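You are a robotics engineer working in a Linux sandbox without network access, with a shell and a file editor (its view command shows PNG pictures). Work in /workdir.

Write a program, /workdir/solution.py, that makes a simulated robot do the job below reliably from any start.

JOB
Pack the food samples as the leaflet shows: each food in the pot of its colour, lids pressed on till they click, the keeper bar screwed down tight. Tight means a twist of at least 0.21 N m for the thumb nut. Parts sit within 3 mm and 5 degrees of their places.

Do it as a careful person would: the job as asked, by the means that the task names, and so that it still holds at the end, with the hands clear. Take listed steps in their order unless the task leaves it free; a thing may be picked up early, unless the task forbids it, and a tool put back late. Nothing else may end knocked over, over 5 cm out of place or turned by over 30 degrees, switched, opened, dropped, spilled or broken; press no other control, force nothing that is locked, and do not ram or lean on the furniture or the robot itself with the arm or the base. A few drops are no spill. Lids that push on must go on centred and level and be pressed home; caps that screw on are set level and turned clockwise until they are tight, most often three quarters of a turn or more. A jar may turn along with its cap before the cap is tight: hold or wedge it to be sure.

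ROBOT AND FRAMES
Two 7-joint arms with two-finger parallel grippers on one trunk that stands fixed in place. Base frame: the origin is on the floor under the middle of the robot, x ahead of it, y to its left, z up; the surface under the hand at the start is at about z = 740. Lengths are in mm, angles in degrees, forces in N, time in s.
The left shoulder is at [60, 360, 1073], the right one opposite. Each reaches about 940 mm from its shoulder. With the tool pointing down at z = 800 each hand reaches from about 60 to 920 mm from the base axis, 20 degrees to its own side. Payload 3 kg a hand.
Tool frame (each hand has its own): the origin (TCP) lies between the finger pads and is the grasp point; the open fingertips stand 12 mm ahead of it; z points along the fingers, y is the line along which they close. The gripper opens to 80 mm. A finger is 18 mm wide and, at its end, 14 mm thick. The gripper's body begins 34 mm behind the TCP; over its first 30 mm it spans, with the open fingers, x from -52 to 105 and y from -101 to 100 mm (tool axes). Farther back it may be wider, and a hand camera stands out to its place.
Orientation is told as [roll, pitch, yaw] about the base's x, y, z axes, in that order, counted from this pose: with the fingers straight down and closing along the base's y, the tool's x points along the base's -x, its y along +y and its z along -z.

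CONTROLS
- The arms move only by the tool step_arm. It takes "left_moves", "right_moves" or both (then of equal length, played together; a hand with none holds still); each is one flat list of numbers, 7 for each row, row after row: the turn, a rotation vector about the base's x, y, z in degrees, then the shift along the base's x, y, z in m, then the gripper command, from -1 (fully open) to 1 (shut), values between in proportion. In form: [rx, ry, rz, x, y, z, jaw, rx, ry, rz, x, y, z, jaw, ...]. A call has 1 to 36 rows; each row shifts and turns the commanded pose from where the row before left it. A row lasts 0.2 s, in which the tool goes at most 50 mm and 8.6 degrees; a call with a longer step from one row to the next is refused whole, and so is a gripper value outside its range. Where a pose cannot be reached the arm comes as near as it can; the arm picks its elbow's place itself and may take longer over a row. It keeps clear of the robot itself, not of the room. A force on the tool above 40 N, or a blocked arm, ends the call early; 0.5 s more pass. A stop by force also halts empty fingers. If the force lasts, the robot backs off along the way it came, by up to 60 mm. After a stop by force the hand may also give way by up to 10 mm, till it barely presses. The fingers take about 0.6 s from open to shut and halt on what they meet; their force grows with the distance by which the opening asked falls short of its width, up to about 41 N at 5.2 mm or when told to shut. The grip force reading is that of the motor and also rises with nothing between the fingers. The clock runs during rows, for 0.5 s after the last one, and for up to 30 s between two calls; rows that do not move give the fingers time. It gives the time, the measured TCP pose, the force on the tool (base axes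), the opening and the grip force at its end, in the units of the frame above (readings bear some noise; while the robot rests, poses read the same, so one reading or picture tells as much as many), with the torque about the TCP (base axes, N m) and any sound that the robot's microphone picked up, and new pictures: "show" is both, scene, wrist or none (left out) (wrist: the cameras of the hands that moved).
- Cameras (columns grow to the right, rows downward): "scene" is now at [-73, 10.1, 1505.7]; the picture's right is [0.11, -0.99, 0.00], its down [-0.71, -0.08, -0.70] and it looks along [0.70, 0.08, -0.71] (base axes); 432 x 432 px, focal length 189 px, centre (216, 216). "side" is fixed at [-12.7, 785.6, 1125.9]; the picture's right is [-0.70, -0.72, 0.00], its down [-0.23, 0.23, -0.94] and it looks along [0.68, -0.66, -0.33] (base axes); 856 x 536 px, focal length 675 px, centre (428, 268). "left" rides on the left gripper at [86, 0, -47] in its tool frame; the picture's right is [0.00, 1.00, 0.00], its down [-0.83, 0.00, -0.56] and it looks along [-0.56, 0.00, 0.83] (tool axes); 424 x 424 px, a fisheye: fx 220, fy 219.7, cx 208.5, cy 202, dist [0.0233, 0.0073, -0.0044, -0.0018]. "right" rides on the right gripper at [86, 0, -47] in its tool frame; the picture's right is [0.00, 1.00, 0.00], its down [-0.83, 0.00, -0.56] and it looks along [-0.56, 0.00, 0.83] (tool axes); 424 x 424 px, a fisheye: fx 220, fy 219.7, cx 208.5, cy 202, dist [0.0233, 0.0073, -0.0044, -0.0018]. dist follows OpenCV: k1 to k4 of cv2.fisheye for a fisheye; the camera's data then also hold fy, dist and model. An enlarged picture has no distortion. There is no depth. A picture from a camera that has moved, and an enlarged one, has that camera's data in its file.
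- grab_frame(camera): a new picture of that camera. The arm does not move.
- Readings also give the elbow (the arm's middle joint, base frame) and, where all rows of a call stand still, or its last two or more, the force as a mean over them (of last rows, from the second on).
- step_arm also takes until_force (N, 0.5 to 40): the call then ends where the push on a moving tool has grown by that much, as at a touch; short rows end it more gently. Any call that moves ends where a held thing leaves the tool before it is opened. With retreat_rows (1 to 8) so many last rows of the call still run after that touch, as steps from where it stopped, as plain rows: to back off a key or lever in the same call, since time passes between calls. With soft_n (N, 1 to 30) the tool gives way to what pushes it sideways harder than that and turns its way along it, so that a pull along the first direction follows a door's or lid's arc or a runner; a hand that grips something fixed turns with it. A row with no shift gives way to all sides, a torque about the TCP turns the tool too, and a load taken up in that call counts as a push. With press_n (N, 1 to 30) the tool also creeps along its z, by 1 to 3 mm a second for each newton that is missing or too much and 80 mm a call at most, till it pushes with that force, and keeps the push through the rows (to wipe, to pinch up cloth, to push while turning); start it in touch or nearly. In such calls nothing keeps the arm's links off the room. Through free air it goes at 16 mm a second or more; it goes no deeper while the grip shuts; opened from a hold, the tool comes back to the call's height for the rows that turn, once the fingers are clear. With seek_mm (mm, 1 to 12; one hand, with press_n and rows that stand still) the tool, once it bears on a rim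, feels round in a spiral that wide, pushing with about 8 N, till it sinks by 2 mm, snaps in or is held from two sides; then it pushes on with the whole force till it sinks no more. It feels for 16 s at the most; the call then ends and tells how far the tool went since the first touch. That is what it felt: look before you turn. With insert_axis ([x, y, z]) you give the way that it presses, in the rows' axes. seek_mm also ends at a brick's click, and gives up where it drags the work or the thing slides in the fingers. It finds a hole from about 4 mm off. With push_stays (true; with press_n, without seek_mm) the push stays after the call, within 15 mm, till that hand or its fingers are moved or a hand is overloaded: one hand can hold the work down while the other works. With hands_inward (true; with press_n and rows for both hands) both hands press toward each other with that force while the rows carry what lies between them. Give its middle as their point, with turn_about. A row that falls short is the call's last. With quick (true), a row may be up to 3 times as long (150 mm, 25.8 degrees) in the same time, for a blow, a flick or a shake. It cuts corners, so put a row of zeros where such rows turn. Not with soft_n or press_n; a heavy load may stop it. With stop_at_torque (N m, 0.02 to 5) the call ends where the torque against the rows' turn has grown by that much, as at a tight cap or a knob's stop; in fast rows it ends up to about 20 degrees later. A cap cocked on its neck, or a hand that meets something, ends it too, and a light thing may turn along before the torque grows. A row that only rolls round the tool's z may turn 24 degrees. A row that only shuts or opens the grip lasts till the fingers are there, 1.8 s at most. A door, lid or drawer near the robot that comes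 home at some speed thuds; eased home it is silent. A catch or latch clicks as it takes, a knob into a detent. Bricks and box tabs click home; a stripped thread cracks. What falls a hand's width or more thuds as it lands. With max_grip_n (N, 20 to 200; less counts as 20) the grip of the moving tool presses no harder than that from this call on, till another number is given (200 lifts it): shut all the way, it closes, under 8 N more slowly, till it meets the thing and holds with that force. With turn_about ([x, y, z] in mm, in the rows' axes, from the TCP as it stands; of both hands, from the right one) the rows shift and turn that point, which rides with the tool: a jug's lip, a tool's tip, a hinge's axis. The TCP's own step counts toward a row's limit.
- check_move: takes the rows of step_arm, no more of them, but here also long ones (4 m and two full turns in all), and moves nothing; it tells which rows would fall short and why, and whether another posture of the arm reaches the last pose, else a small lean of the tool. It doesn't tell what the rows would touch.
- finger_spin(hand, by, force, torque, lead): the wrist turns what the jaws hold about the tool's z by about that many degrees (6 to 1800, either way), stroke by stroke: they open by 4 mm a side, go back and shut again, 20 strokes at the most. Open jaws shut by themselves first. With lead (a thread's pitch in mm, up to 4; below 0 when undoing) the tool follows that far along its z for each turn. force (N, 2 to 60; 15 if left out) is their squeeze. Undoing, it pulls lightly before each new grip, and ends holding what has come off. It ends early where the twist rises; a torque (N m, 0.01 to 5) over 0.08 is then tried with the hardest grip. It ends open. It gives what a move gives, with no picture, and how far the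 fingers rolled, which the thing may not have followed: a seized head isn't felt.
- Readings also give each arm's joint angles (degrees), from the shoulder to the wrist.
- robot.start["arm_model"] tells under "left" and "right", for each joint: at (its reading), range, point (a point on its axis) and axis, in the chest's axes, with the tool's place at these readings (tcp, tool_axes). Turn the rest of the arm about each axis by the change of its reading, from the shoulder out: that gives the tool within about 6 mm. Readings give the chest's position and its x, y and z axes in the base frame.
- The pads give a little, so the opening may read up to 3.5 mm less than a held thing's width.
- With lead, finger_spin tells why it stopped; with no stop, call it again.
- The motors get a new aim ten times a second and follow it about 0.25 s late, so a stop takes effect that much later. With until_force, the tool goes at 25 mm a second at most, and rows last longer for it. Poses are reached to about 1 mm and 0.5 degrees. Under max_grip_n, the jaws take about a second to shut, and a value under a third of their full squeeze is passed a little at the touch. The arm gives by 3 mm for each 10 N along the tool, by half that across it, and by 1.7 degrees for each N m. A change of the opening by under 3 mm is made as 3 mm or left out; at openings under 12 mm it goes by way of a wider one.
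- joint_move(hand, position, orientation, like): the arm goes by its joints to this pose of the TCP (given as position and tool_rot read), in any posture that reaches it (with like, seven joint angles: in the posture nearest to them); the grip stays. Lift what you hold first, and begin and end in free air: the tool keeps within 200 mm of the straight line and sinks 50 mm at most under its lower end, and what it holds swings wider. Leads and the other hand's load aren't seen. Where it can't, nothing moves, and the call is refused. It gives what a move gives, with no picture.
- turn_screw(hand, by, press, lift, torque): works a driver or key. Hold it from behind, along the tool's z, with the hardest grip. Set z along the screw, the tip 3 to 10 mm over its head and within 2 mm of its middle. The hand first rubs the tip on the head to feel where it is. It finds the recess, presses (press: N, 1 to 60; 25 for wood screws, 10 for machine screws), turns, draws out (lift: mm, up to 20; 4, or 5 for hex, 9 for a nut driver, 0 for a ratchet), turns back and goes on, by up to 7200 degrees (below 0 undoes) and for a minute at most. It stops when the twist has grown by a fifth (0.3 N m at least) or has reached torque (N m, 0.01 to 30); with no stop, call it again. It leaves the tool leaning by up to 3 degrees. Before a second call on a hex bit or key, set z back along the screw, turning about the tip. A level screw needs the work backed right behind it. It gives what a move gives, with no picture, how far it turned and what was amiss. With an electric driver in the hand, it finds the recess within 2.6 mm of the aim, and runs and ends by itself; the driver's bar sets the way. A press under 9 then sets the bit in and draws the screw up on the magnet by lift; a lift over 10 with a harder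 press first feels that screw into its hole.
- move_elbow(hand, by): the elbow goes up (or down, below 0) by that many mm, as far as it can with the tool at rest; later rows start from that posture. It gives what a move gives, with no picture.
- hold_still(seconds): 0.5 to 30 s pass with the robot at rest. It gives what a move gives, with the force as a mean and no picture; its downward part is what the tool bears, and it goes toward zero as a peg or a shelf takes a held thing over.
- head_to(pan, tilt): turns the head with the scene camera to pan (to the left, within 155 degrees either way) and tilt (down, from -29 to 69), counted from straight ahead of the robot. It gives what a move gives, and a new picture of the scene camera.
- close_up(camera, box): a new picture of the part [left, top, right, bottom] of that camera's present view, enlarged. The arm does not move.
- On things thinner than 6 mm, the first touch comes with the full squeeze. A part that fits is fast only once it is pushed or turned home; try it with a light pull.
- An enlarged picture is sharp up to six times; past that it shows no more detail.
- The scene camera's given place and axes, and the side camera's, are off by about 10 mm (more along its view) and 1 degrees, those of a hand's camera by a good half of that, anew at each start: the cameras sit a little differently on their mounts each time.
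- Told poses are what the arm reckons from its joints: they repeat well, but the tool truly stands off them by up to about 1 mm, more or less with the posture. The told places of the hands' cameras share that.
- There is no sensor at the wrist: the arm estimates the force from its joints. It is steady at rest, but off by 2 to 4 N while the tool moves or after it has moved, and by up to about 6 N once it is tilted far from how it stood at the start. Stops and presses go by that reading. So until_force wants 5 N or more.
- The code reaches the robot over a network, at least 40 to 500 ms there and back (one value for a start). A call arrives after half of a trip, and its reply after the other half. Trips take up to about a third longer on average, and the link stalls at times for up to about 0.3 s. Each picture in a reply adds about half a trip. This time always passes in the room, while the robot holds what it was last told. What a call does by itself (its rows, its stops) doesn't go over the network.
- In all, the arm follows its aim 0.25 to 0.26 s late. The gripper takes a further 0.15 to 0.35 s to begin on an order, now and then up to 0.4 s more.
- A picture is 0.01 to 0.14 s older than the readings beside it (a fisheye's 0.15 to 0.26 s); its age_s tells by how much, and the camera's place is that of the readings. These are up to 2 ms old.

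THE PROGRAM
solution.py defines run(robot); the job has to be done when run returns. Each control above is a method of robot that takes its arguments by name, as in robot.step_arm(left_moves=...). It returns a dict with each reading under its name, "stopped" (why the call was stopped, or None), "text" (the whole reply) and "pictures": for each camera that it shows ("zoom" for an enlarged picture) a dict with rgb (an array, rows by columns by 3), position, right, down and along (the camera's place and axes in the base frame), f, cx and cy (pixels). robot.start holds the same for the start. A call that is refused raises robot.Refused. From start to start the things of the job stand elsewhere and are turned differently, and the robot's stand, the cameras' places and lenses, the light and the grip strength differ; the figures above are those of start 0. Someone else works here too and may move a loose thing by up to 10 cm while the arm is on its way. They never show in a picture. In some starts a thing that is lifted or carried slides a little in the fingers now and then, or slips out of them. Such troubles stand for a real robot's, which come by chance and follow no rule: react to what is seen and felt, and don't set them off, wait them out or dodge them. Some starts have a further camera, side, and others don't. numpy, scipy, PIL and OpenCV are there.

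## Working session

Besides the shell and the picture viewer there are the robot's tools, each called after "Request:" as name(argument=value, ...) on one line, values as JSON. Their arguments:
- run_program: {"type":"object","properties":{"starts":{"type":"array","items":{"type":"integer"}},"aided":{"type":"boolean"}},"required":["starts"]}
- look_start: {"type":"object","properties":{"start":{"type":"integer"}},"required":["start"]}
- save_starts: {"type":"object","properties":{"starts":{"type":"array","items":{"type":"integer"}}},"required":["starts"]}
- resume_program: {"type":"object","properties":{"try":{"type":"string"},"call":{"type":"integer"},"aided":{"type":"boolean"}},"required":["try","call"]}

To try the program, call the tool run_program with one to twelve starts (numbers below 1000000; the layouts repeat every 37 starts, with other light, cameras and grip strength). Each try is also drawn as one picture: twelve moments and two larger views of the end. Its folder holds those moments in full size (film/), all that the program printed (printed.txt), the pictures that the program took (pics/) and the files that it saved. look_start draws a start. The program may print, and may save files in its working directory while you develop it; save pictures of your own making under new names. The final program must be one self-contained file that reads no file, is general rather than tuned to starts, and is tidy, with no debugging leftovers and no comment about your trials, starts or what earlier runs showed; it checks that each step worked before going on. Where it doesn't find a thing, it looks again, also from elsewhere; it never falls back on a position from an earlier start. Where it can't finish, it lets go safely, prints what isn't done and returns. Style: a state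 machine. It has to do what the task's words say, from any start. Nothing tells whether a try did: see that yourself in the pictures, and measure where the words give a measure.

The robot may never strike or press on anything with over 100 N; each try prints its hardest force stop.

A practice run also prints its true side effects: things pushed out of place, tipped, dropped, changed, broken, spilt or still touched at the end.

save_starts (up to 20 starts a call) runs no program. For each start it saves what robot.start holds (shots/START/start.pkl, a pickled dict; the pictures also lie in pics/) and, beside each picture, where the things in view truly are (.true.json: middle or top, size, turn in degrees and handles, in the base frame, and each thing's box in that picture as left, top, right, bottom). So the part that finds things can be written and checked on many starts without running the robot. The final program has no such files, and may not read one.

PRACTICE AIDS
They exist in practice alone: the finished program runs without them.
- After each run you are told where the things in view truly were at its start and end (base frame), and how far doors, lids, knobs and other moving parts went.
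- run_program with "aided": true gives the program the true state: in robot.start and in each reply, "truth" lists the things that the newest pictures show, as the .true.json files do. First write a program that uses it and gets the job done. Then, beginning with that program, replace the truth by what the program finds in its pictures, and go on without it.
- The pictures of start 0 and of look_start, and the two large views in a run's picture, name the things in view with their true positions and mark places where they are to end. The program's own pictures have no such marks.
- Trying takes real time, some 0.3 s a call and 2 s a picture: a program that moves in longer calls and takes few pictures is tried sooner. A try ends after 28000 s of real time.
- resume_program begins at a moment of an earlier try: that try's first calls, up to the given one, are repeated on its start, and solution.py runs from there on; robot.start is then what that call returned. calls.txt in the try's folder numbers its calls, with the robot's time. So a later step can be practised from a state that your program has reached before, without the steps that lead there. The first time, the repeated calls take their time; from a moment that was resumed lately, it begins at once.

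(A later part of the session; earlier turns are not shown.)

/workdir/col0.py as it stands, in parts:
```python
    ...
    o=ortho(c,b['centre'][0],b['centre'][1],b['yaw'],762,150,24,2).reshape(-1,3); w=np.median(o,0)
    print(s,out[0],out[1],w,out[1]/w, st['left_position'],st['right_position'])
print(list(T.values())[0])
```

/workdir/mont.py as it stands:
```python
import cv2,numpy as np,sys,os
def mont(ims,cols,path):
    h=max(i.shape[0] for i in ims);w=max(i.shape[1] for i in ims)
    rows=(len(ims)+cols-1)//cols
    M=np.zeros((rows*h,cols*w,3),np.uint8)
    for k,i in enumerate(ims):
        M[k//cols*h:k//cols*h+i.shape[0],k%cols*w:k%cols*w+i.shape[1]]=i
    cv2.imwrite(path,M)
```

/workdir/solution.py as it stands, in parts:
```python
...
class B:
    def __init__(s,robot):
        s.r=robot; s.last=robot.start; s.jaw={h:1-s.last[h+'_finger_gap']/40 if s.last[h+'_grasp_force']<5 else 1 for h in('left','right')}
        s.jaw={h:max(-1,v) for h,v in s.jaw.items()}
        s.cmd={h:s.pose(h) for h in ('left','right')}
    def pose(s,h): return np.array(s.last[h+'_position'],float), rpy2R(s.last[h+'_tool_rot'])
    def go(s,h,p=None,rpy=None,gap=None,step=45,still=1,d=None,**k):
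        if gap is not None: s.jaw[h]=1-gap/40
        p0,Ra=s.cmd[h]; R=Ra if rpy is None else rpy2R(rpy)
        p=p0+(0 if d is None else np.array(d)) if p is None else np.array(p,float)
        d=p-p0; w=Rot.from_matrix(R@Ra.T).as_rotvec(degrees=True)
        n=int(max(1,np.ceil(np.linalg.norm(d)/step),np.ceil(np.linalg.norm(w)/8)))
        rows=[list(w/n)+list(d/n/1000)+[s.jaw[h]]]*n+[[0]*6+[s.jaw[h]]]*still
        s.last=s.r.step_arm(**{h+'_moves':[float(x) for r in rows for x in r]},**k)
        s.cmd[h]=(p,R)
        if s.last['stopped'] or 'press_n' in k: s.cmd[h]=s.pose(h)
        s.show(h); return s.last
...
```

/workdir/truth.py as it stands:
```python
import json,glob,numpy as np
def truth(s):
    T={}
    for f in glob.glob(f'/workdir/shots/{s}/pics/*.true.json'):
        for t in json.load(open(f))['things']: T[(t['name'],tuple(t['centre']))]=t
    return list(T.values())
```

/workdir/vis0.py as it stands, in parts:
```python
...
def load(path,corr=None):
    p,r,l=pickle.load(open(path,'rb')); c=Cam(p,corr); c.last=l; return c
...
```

View /workdir/v.png

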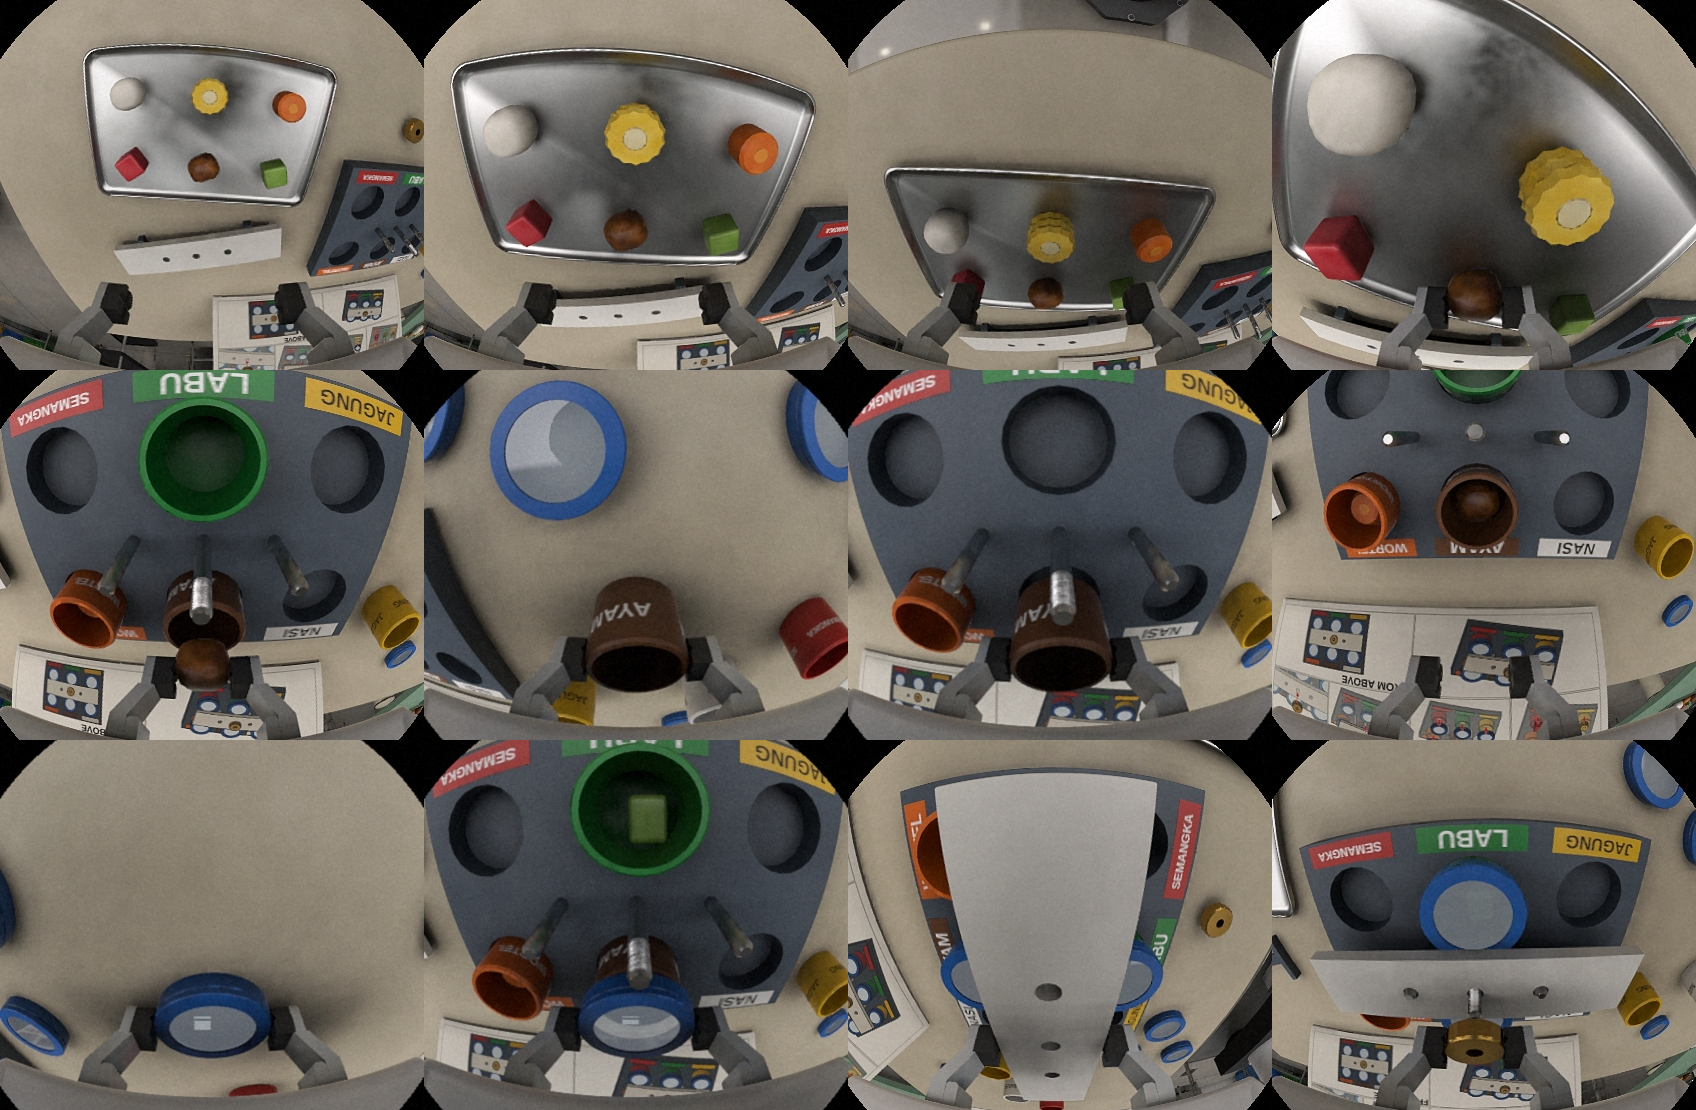

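```bash
mkdir -p /workdir/src && cd /workdir && cat > src/a_head.py <<'E'
"""Pack the food samples as the leaflet shows.

Order of work: six pots into the carrier, each food into the pot of its colour, six lids,
the keeper bar, the thumb nut.  Lengths are in mm, angles in degrees, forces in N.
"""
from collections import namedtuple
from dataclasses import dataclass, field, replace
from enum import Enum, auto

import cv2
import numpy as np
from scipy.optimize import least_squares
from scipy.spatial.transform import Rotation

TABLE = 740.0
UP = np.array([0.0, 0.0, 1.0])


class Trouble(Exception):
    """A step did not work out; the job recovers and tries it again."""


# ---------------------------------------------------------------- geometry

def turn(yaw, pitch=0.0):
    """Rotation by pitch about y, then by yaw about z."""
    a, b = np.radians([yaw, pitch])
    ca, sa, cb, sb = np.cos(a), np.sin(a), np.cos(b), np.sin(b)
    return np.array([[ca * cb, -sa, ca * sb], [sa * cb, ca, sa * sb], [-sb, 0.0, cb]])


def wrap(angle, period=360.0):
    return (angle + period / 2) % period - period / 2


def unit(vectors):
    return vectors / np.maximum(np.linalg.norm(vectors, axis=-1, keepdims=True), 1e-9)


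def apart(a, b):
    """Horizontal distance."""
    return float(np.hypot(a[0] - b[0], a[1] - b[1]))


def lattice(*axes):
    return np.stack(np.meshgrid(*axes, indexing="ij"), -1).reshape(-1, len(axes)).astype(float)


def spread(reach, step):
    count = int(round(reach / step))
    return np.arange(-count, count + 1) * step


def ring(radius, z, count=32, centre=(0.0, 0.0)):
    a = (np.arange(count) + 0.5) * 2 * np.pi / count
    return np.stack([centre[0] + radius * np.cos(a), centre[1] + radius * np.sin(a),
                     np.full(count, float(z))], 1)


def ring_edge(radius, z, count=32, centre=(0.0, 0.0)):
    """Rows of (point, tangent) along a level circle."""
    points = ring(radius, z, count, centre)
    return np.hstack([points, np.cross(UP, points - [*centre, z]) / radius])


def line_edge(a, b, count):
    """Rows of (point, tangent) along a straight edge."""
    a, b = np.array(a, float), np.array(b, float)
    share = (np.arange(count)[:, None] + 0.5) / count
    return np.hstack([a + share * (b - a), np.tile(unit(b - a), (count, 1))])


@dataclass(frozen=True, eq=False)
class Frame:
    """A place and its axes."""
    p: np.ndarray
    axes: np.ndarray

    @staticmethod
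    def at(x, y, z, yaw=0.0, pitch=0.0):
        return Frame(np.array([x, y, z], float), turn(yaw, pitch))

    @property
    def yaw(self):
        return float(np.degrees(np.arctan2(-self.axes[0, 1], self.axes[1, 1])))

    def out(self, points):
        return np.asarray(points, float) @ self.axes.T + self.p

    def into(self, points):
        return (np.asarray(points, float) - self.p) @ self.axes

    def moved(self, shift):
        return Frame(self.p + shift, self.axes)

    def __matmul__(self, inner):
        return Frame(self.out(inner.p), self.axes @ inner.axes)

    def inverse(self):
        return Frame(-self.p @ self.axes, self.axes.T)

E
cat > src/c_view.py <<'E'

# ---------------------------------------------------------------- pictures

TABLE_COLOUR = np.array([164.0, 155.0, 140.0], np.float32)
FISHEYE_RADIUS = 228


@dataclass
class Lens:
    """What has been learnt about a camera: mounting error and colour cast."""
    error: np.ndarray = field(default_factory=lambda: np.zeros(7))   # shift, turn, focal %
    gain: np.ndarray = None


class View:
    """A picture of a hand camera, with the means to measure in it."""

    def __init__(self, picture, lens, tool, gap):
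        self.lens, self.tool, self.gap = lens, tool, gap
        self.raw = picture["rgb"].astype(np.float32)
        left, _, right = np.linalg.svd(np.stack([picture[k] for k in ("right", "down", "along")], 1))
        self.told = Frame(np.array(picture["position"], float), left @ right)
        self.focal = np.array([picture["f"], picture.get("fy", picture["f"])])
        self.centre = np.array([picture["cx"], picture["cy"]]) - 0.5
        self.bend = np.array(picture["dist"], float)
        self.refresh()

    def mount(self, error):
        self.eye = self.told @ Frame(error[:3], Rotation.from_rotvec(error[3:6], degrees=True).as_matrix())
        self.scale = self.focal * (1 + error[6] / 100)

    def refresh(self):
        """Take up the lens's present data and mask what the hand itself hides."""
        self.mount(self.lens.error)
        self.rgb = self.raw if self.lens.gain is None else self.raw * self.lens.gain
        self.smooth = cv2.GaussianBlur(self.rgb, (0, 0), 0.7)
        self.tensors = {}
        self.clear = np.zeros(self.raw.shape[:2], np.uint8)
        cv2.circle(self.clear, tuple(int(c) for c in self.centre), FISHEYE_RADIUS, 1, -1)
        self.clear[:3] = self.clear[:, :3] = self.clear[:, -3:] = 0
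        for low, high in finger_boxes(self.gap):
            self.hide(self.tool.out(lattice(*zip(low, high))))
        body = self.project(self.tool.out(lattice([21], np.linspace(-130, 130, 27), [-33])))
        height, width = self.clear.shape
        cv2.fillPoly(self.clear, [np.vstack([body, [width, height], [0, height]]).astype(np.int32)], 0)

    def hide(self, cloud, margin=2):
        hull = cv2.convexHull(self.project(cloud).round().astype(np.int32))
        cv2.fillConvexPoly(self.clear, hull, 0)
        cv2.polylines(self.clear, [hull], True, 0, 2 * margin)

    def project(self, points):
        q = self.eye.into(points)
        r = np.maximum(np.hypot(q[..., 0], q[..., 1]), 1e-9)
        angle = np.minimum(np.arctan2(r, q[..., 2]), 1.45)
        square, k = angle * angle, self.bend
        bent = angle * (1 + square * (k[0] + square * (k[1] + square * (k[2] + square * k[3]))))
        return q[..., :2] * (bent / r)[..., None] * self.scale + self.centre

    @staticmethod
    def read(image, pixels, mode=cv2.INTER_LINEAR):
        grid = pixels.astype(np.float32).reshape(len(pixels), -1, 2)
        return cv2.remap(image, grid, None, mode).reshape(pixels.shape[:-1] + image.shape[2:])

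    def sees(self, pixels):
        return self.read(self.clear, pixels, cv2.INTER_NEAREST) > 0

    def colours(self, points):
        """Colours at these points, and whether each is in sight."""
        pixels = self.project(points)
        return self.read(self.smooth, pixels), self.sees(pixels)

    def directions(self, points, tangents):
        """Pixels of edge points, with the directions along and across the edge."""
        pixels = self.project(points)
        along = unit(self.project(points + 0.3 * tangents) - pixels)
        return pixels, along, along[:, ::-1] * [1, -1]

    def edge_score(self, points, tangents, shifts, blur):
        """For each shift: how well the picture's edges back these points, and how many are seen."""
        if blur not in self.tensors:
            gy, gx = np.gradient(cv2.GaussianBlur(self.rgb, (0, 0), blur) * blur, axis=(0, 1))
            self.tensors[blur] = np.dstack([(gx * gx).sum(2), (gx * gy).sum(2), (gy * gy).sum(2)])
        _, _, across = self.directions(points, tangents)
        pixels = self.project(points + shifts[:, None])
        tensor, seen = self.read(self.tensors[blur], pixels), self.sees(pixels)
        power = (tensor * np.stack([across[:, 0] ** 2, 2 * across.prod(1), across[:, 1] ** 2], 1)).sum(2)
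        rest = tensor[..., 0] + tensor[..., 2] - power
        edge = np.maximum(np.sqrt(np.maximum(power, 0)) - 1.5 * np.sqrt(np.maximum(rest, 0)), 0)
        return (edge / (edge + 7.0) * seen).sum(1), seen.sum(1)

    def edges(self, points, tangents, reach):
        """The nearest clear edge across each point: its pixel, normal and contrast (0: unseen)."""
        pixels, along, across = self.directions(points, tangents)
        offsets = spread(reach + 1.25, 0.25)
        line = pixels[:, None] + across[:, None] * offsets[:, None]
        profile = sum(self.read(self.smooth, line + along[:, None] * side) for side in (-1, 0, 1)) / 3
        contrast = np.linalg.norm(profile[:, 6:] - profile[:, :-6], axis=2)
        offsets, rows = offsets[3:-3], np.arange(len(points))
        inner = contrast[:, 2:-2]
        peak = (inner >= contrast[:, 1:-3]) & (inner >= contrast[:, 3:-1])
        weight = peak * np.sqrt(inner) * np.exp(-(offsets[2:-2] / reach) ** 2)
        best = weight.argmax(1) + 2
        a, b, c = (contrast[rows, best + k] for k in (-2, 0, 2))
        fine = np.clip(0.25 * (a - c) / np.minimum(a - 2 * b + c, -1e-6), -0.5, 0.5)
        found = pixels + across * (offsets[best] + fine)[:, None]
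        return found, across, np.where(self.sees(pixels), np.maximum(b * peak.any(1), 1e-3), 0.0)

E
python -c "
from truth import truth
for t in truth(0): print(t['name'],t['centre'],t['size'],t['yaw'],[k for k in t if k not in ('name','centre','size','yaw','tilt','foot_top_z','box')])"
```

```text
sample carrier [675.0, 7.0, 782.0] [250.0, 188.0, 84.0] -89.0 []
white sample pot [735.0, 320.0, 762.0] [50.0, 50.0, 45.0] -91.0 []
rice ball [517.0, -347.0, 756.0] [30.0, 29.0, 25.0] -81.0 []
brown sample pot [652.0, 252.0, 762.0] [50.0, 50.0, 45.0] -66.0 []
chicken bite [592.0, -281.0, 755.0] [31.0, 25.0, 23.0] -67.0 []
orange sample pot [766.0, 449.0, 762.0] [50.0, 50.0, 45.0] -122.0 []
carrot round [529.0, -203.0, 755.0] [27.0, 27.0, 22.0] -95.0 []
yellow sample pot [750.0, 193.0, 762.0] [50.0, 50.0, 45.0] 139.0 []
small corn round [523.0, -275.0, 754.0] [31.0, 29.0, 21.0] -88.0 []
green sample pot [563.0, 433.0, 762.0] [50.0, 50.0, 45.0] -75.0 []
chayote cube [598.0, -209.0, 755.0] [24.0, 23.0, 22.0] -74.0 []
red sample pot [672.0, 392.0, 762.0] [50.0, 50.0, 45.0] -73.0 []
watermelon cube [587.0, -353.0, 755.0] [24.0, 24.0, 23.0] -60.0 []
keeper bar [714.0, -291.0, 757.0] [220.0, 54.0, 10.0] -79.0 []
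pot lid [467.0, 489.0, 747.0] [57.0, 57.0, 13.0] 43.0 []
pot lid [533.0, 349.0, 747.0] [57.0, 57.0, 13.0] -71.0 []
```

```bash
cd /workdir && cat > src/b_arm.py <<'E'

# ---------------------------------------------------------------- arms

FINGERS_DOWN = np.diag([-1.0, 1.0, -1.0])
FINGERTIP = 12.5        # ahead of the TCP
STRETCH = 709.0         # farthest the wrist's middle is sent from the shoulder
SURVEY_HEIGHT = TABLE + 320
BODY_BOXES = [((-21, -101, -100), (21, 101, -34)), ((-32, -101, -100), (32, 101, -56)),
              ((-53, -40, -100), (0, 40, -43)), ((0, -18, -110), (70, 18, -60)),
              ((68, -20, -110), (107, 20, -44)), ((-55, -55, -270), (55, 55, -100))]


def finger_boxes(gap):
    """Boxes (low corner, high corner) round both fingers, in the tool frame."""
    boxes = []
    for half, inner, outer, back, front in ((9, 0, 14, -9, FINGERTIP), (10, 2, 21, -20, -9),
                                            (11, 4, 28, -36, -20)):
        boxes.append(((-half, gap / 2 + inner, back), (half, gap / 2 + outer, front)))
        boxes.append(((-half, -gap / 2 - outer, back), (half, -gap / 2 - inner, front)))
    return boxes


@dataclass(frozen=True, eq=False)
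class Pose:
    """A pose of the tool.  Lean tips the fingers toward the camera's side and keeps the jaws level."""
    p: np.ndarray
    yaw: float = 0.0
    lean: float = 0.0

    @property
    def frame(self):
        return Frame(self.p, turn(self.yaw, self.lean) @ FINGERS_DOWN)

    def raised(self, by):
        return replace(self, p=self.p + by * UP)

    def at_height(self, z):
        return self.raised(z - self.p[2])

    def backed(self, by):
        return replace(self, p=self.frame.out([0, 0, -by]))

    def steps_to(self, goal, stride, swing=8.0):
        count = int(np.ceil(max(np.linalg.norm(goal.p - self.p) / stride,
                                np.hypot(goal.yaw - self.yaw, goal.lean - self.lean) / swing, 1)))
        return [Pose(self.p + s * (goal.p - self.p), self.yaw + s * (goal.yaw - self.yaw),
                     self.lean + s * (goal.lean - self.lean)) for s in np.arange(1, count + 1) / count]


class Arm:
    """One arm: its reach, its moves and its camera."""

    def __init__(self, robot, side):
        self.robot, self.side, self.reply = robot, side, robot.start
        model = robot.start["arm_model"][side]
        self.shoulder = (np.array(robot.start["chest position"])
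                         + np.array(model["point"][0]) @ np.array(robot.start["chest axes"]))
        self.roll_range = np.array(model["range"][6]) + [14, -14]
        self.rest = Pose(np.array([380.0, np.copysign(620.0, self.shoulder[1]), SURVEY_HEIGHT]))
        self.lens = Lens()
        self.opening = min(self.gap, 80.0)
        self.sounds = ""
        self.pose = Pose(self.tool.p)
        self.resync()

    def reading(self, name):
        return self.reply[f"{self.side}_{name}"]

    @property
    def gap(self):
        return self.reading("finger_gap")

    @property
    def tool(self):
        """The measured tool frame."""
        axes = Rotation.from_euler("xyz", self.reading("tool_rot"), degrees=True).as_matrix()
        return Frame(np.array(self.reading("position"), float), axes @ FINGERS_DOWN)

    def bearing(self, point):
        return float(np.degrees(np.arctan2(point[1] - self.shoulder[1], point[0] - self.shoulder[0])))

    def roll(self, pose):
        """Angle of the last joint at this pose."""
        x, y, _ = pose.frame.into(self.shoulder)
        rough = pose.yaw - self.bearing(pose.p)
        return rough + wrap(np.degrees(np.arctan2(y, x)) - rough)

    def reaches(self, pose):
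        x, y, z = pose.frame.into(self.shoulder)
        return (250 < np.hypot(np.hypot(x, y) - 88, z + 207) < STRETCH
                and self.roll_range[0] < self.roll(pose) < self.roll_range[1])

    def resync(self):
        """After a stop, the rows go on from where the tool stands."""
        self.aim = self.tool
        roll = self.reading("joint angles")[6] + self.bearing(self.aim.p)
        lean = np.degrees(np.arcsin(np.clip(self.aim.axes[2, 0], -1, 1)))
        self.pose = Pose(self.aim.p, roll + wrap(self.aim.yaw - roll), lean)

    def call(self, control, **options):
        self.reply = getattr(self.robot, control)(**options)
        self.sounds += " ".join(line for line in self.reply["text"].splitlines() if "heard" in line)
        return self.reply

    def play(self, poses, **options):
        """Send these poses as rows.  Returns why the arm stopped early, or None."""
        for first in range(0, len(poses), 36):
            rows = []
            for pose in poses[first:first + 36]:
                frame = pose.frame
                rows += [*Rotation.from_matrix(frame.axes @ self.aim.axes.T).as_rotvec(degrees=True),
                         *(frame.p - self.aim.p) / 1000, 1 - self.opening / 40]
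                self.pose, self.aim = pose, frame
            reply = self.call("step_arm", **{f"{self.side}_moves": [float(v) for v in rows]}, **options)
            stop = reply["stopped"] or ("out of reach" if "out of reach" in reply["text"] else None)
            if stop or "press_n" in options:
                self.resync()
                return stop
        return None

    def go(self, *goals, stride=42.0):
        """Through free air, by way of these poses."""
        poses = []
        for goal in goals:
            poses += (poses[-1] if poses else self.pose).steps_to(goal, stride) + [goal]
        stop = self.play(poses)
        if stop and (self.reply["stopped"] or np.linalg.norm(self.tool.p - goals[-1].p) > 3):
            raise Trouble(f"the {self.side} arm stopped: {stop}")

    def feel(self, goal, force, stride=4.0):
        """Slowly toward the goal.  True if something is met on the way."""
        stop = self.play(self.pose.steps_to(goal, stride), until_force=force)
        if stop and not self.reply["stopped"]:
            raise Trouble(f"the {self.side} arm stopped: {stop}")
        return bool(stop)

    def jaws(self, opening, **options):
        self.opening = float(np.clip(opening, 0, 80))
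        self.play([self.pose], **options)

    def look(self):
        self.play([self.pose] * 2, show="wrist")
        return View(self.reply["pictures"][self.side], self.lens, self.tool, self.gap)

E
cat > dev_collect.py <<'E'

import pickle
def run(robot):
    L,R=Arm(robot,'left'),Arm(robot,'right'); D=[]
    def look(a,tag):
        v=a.look(); D.append((tag,a.side,a.reply['pictures'][a.side],{k:x for k,x in a.reply.items() if k!='pictures'}))
    T={t['name']:t for t in robot.start['truth']}
    for a,spots in ((R,[(690,-200),(430,-250)]),(L,[(430,130),(690,130),(690,470),(430,470)])):
        a.go(a.pose.at_height(SURVEY_HEIGHT))
        for x,y in spots:
            a.go(Pose(np.array([x,y,SURVEY_HEIGHT]))); look(a,'survey')
        a.go(a.rest)
    c=np.array(T['sample carrier']['centre']); c[2]=764
    for a in (L,R):
        b=a.bearing(c); n=0
        for rel,lean in ((0,0),(60,-10),(-60,-10),(0,-25),(0,20)):
            for back in range(0,200,20):
                p=Pose(c-back*turn(b)[:,0]+[0,0,165],b+rel,lean)
                p=replace(p,p=p.p+turn(b+rel)[:,0]*(86*np.cos(np.radians(lean))-47*np.sin(np.radians(lean))-(165+47+86*np.sin(np.radians(lean)))*np.tan(np.radians(22-lean))))
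                if a.reaches(p): break
            else: continue
            if not n: a.go(p.at_height(1020))
            n+=1; a.go(p); look(a,'calib')
        if a is R:
            for name in ('rice ball','chicken bite','chayote cube','carrot round','keeper bar'):
                if name in T:
                    q=np.array(T[name]['centre']); p=Pose(np.array([q[0],q[1],865]),T[name]['yaw']%180-90)
                    if a.reaches(p): a.go(p.at_height(900)); a.go(p); look(a,name); a.go(p.at_height(900))
        a.go(a.pose.at_height(1020)); a.go(a.rest)
    pickle.dump(D,open('data.pkl','wb'))
E
cat src/a_head.py src/b_arm.py src/c_view.py dev_collect.py > solution.py; python -c "import solution"
```

```text
(no output)
```

Request:
run_program(starts=[1], aided=true)

```text
start 1: the program ran to its end; ended at 117 s after 62 calls; force stops 0; side effects: none; picture: runs/011_start1/film.png
truly, at the start (base frame, mm): sample carrier middle [771.0, 69.0, 782.0], turned -92.0 degrees; white sample pot middle [792.0, 422.0, 762.0], turned 133.0 degrees; rice ball middle [592.0, -320.0, 756.0], turned -72.0 degrees; brown sample pot middle [574.0, 200.0, 762.0], turned -14.0 degrees; chicken bite middle [657.0, -243.0, 755.0], turned -58.0 degrees; orange sample pot middle [904.0, 464.0, 762.0], turned -111.0 degrees; carrot round middle [582.0, -176.0, 755.0], turned -86.0 degrees; yellow sample pot middle [915.0, 281.0, 762.0], turned 106.0 degrees; small corn round middle [587.0, -248.0, 754.0], turned -79.0 degrees; green sample pot middle [676.0, 496.0, 762.0], turned 120.0 degrees; chayote cube middle [652.0, -171.0, 755.0], turned -65.0 degrees; red sample pot middle [619.0, 12.0, 762.0], turned -145.0 degrees; watermelon cube middle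 [662.0, -315.0, 755.0], turned -51.0 degrees; keeper bar middle [816.0, -201.0, 757.0], turned -105.0 degrees; pot lid middle [635.0, 289.0, 747.0], turned -109.0 degrees; pot lid middle [732.0, 265.0, 747.0], turned -163.0 degrees
truly, at the end (base frame, mm): sample carrier middle [771.0, 69.0, 782.0], turned -92.0 degrees; white sample pot middle [792.0, 422.0, 762.0], turned 133.0 degrees; rice ball middle [592.0, -320.0, 756.0], turned -72.0 degrees; brown sample pot middle [574.0, 200.0, 762.0], turned -14.0 degrees; chicken bite middle [657.0, -243.0, 755.0], turned -58.0 degrees; orange sample pot middle [904.0, 464.0, 762.0], turned -111.0 degrees; carrot round middle [582.0, -176.0, 755.0], turned -86.0 degrees; yellow sample pot middle [915.0, 281.0, 762.0], turned 106.0 degrees; small corn round middle [587.0, -248.0, 754.0], turned -79.0 degrees; green sample pot middle [676.0, 496.0, 762.0], turned 120.0 degrees; chayote cube middle [652.0, -171.0, 755.0], turned -65.0 degrees; red sample pot middle [619.0, 12.0, 762.0], turned -145.0 degrees; watermelon cube middle [662.0, -315.0, 755.0], turned -51.0 degrees; keeper bar middle [816.0, -201.0, 757.0], turned -105.0 degrees; pot lid middle [635.0, 289.0, 747.0], turned -109.0 degrees; pot lid middle [732.0, 265.0, 747.0], turned -163.0 degrees
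```

```bash
cd /workdir && python -c "
import cv2,pickle
from mont import mont
D=pickle.load(open('runs/011_start1/data.pkl','rb'))
print([(d[0],d[1][0]) for d in D])
mont([cv2.resize(d[2]['rgb'][:370,:,::-1],None,fx=.66,fy=.66,interpolation=cv2.INTER_AREA) for d in D],6,'v.png')"
```

```text
[('survey', 'r'), ('survey', 'r'), ('survey', 'l'), ('survey', 'l'), ('survey', 'l'), ('survey', 'l'), ('calib', 'l'), ('calib', 'l'), ('calib', 'l'), ('calib', 'l'), ('calib', 'l'), ('calib', 'r'), ('calib', 'r'), ('calib', 'r'), ('calib', 'r'), ('calib', 'r'), ('rice ball', 'r'), ('chicken bite', 'r'), ('chayote cube', 'r'), ('carrot round', 'r'), ('keeper bar', 'r')]
```

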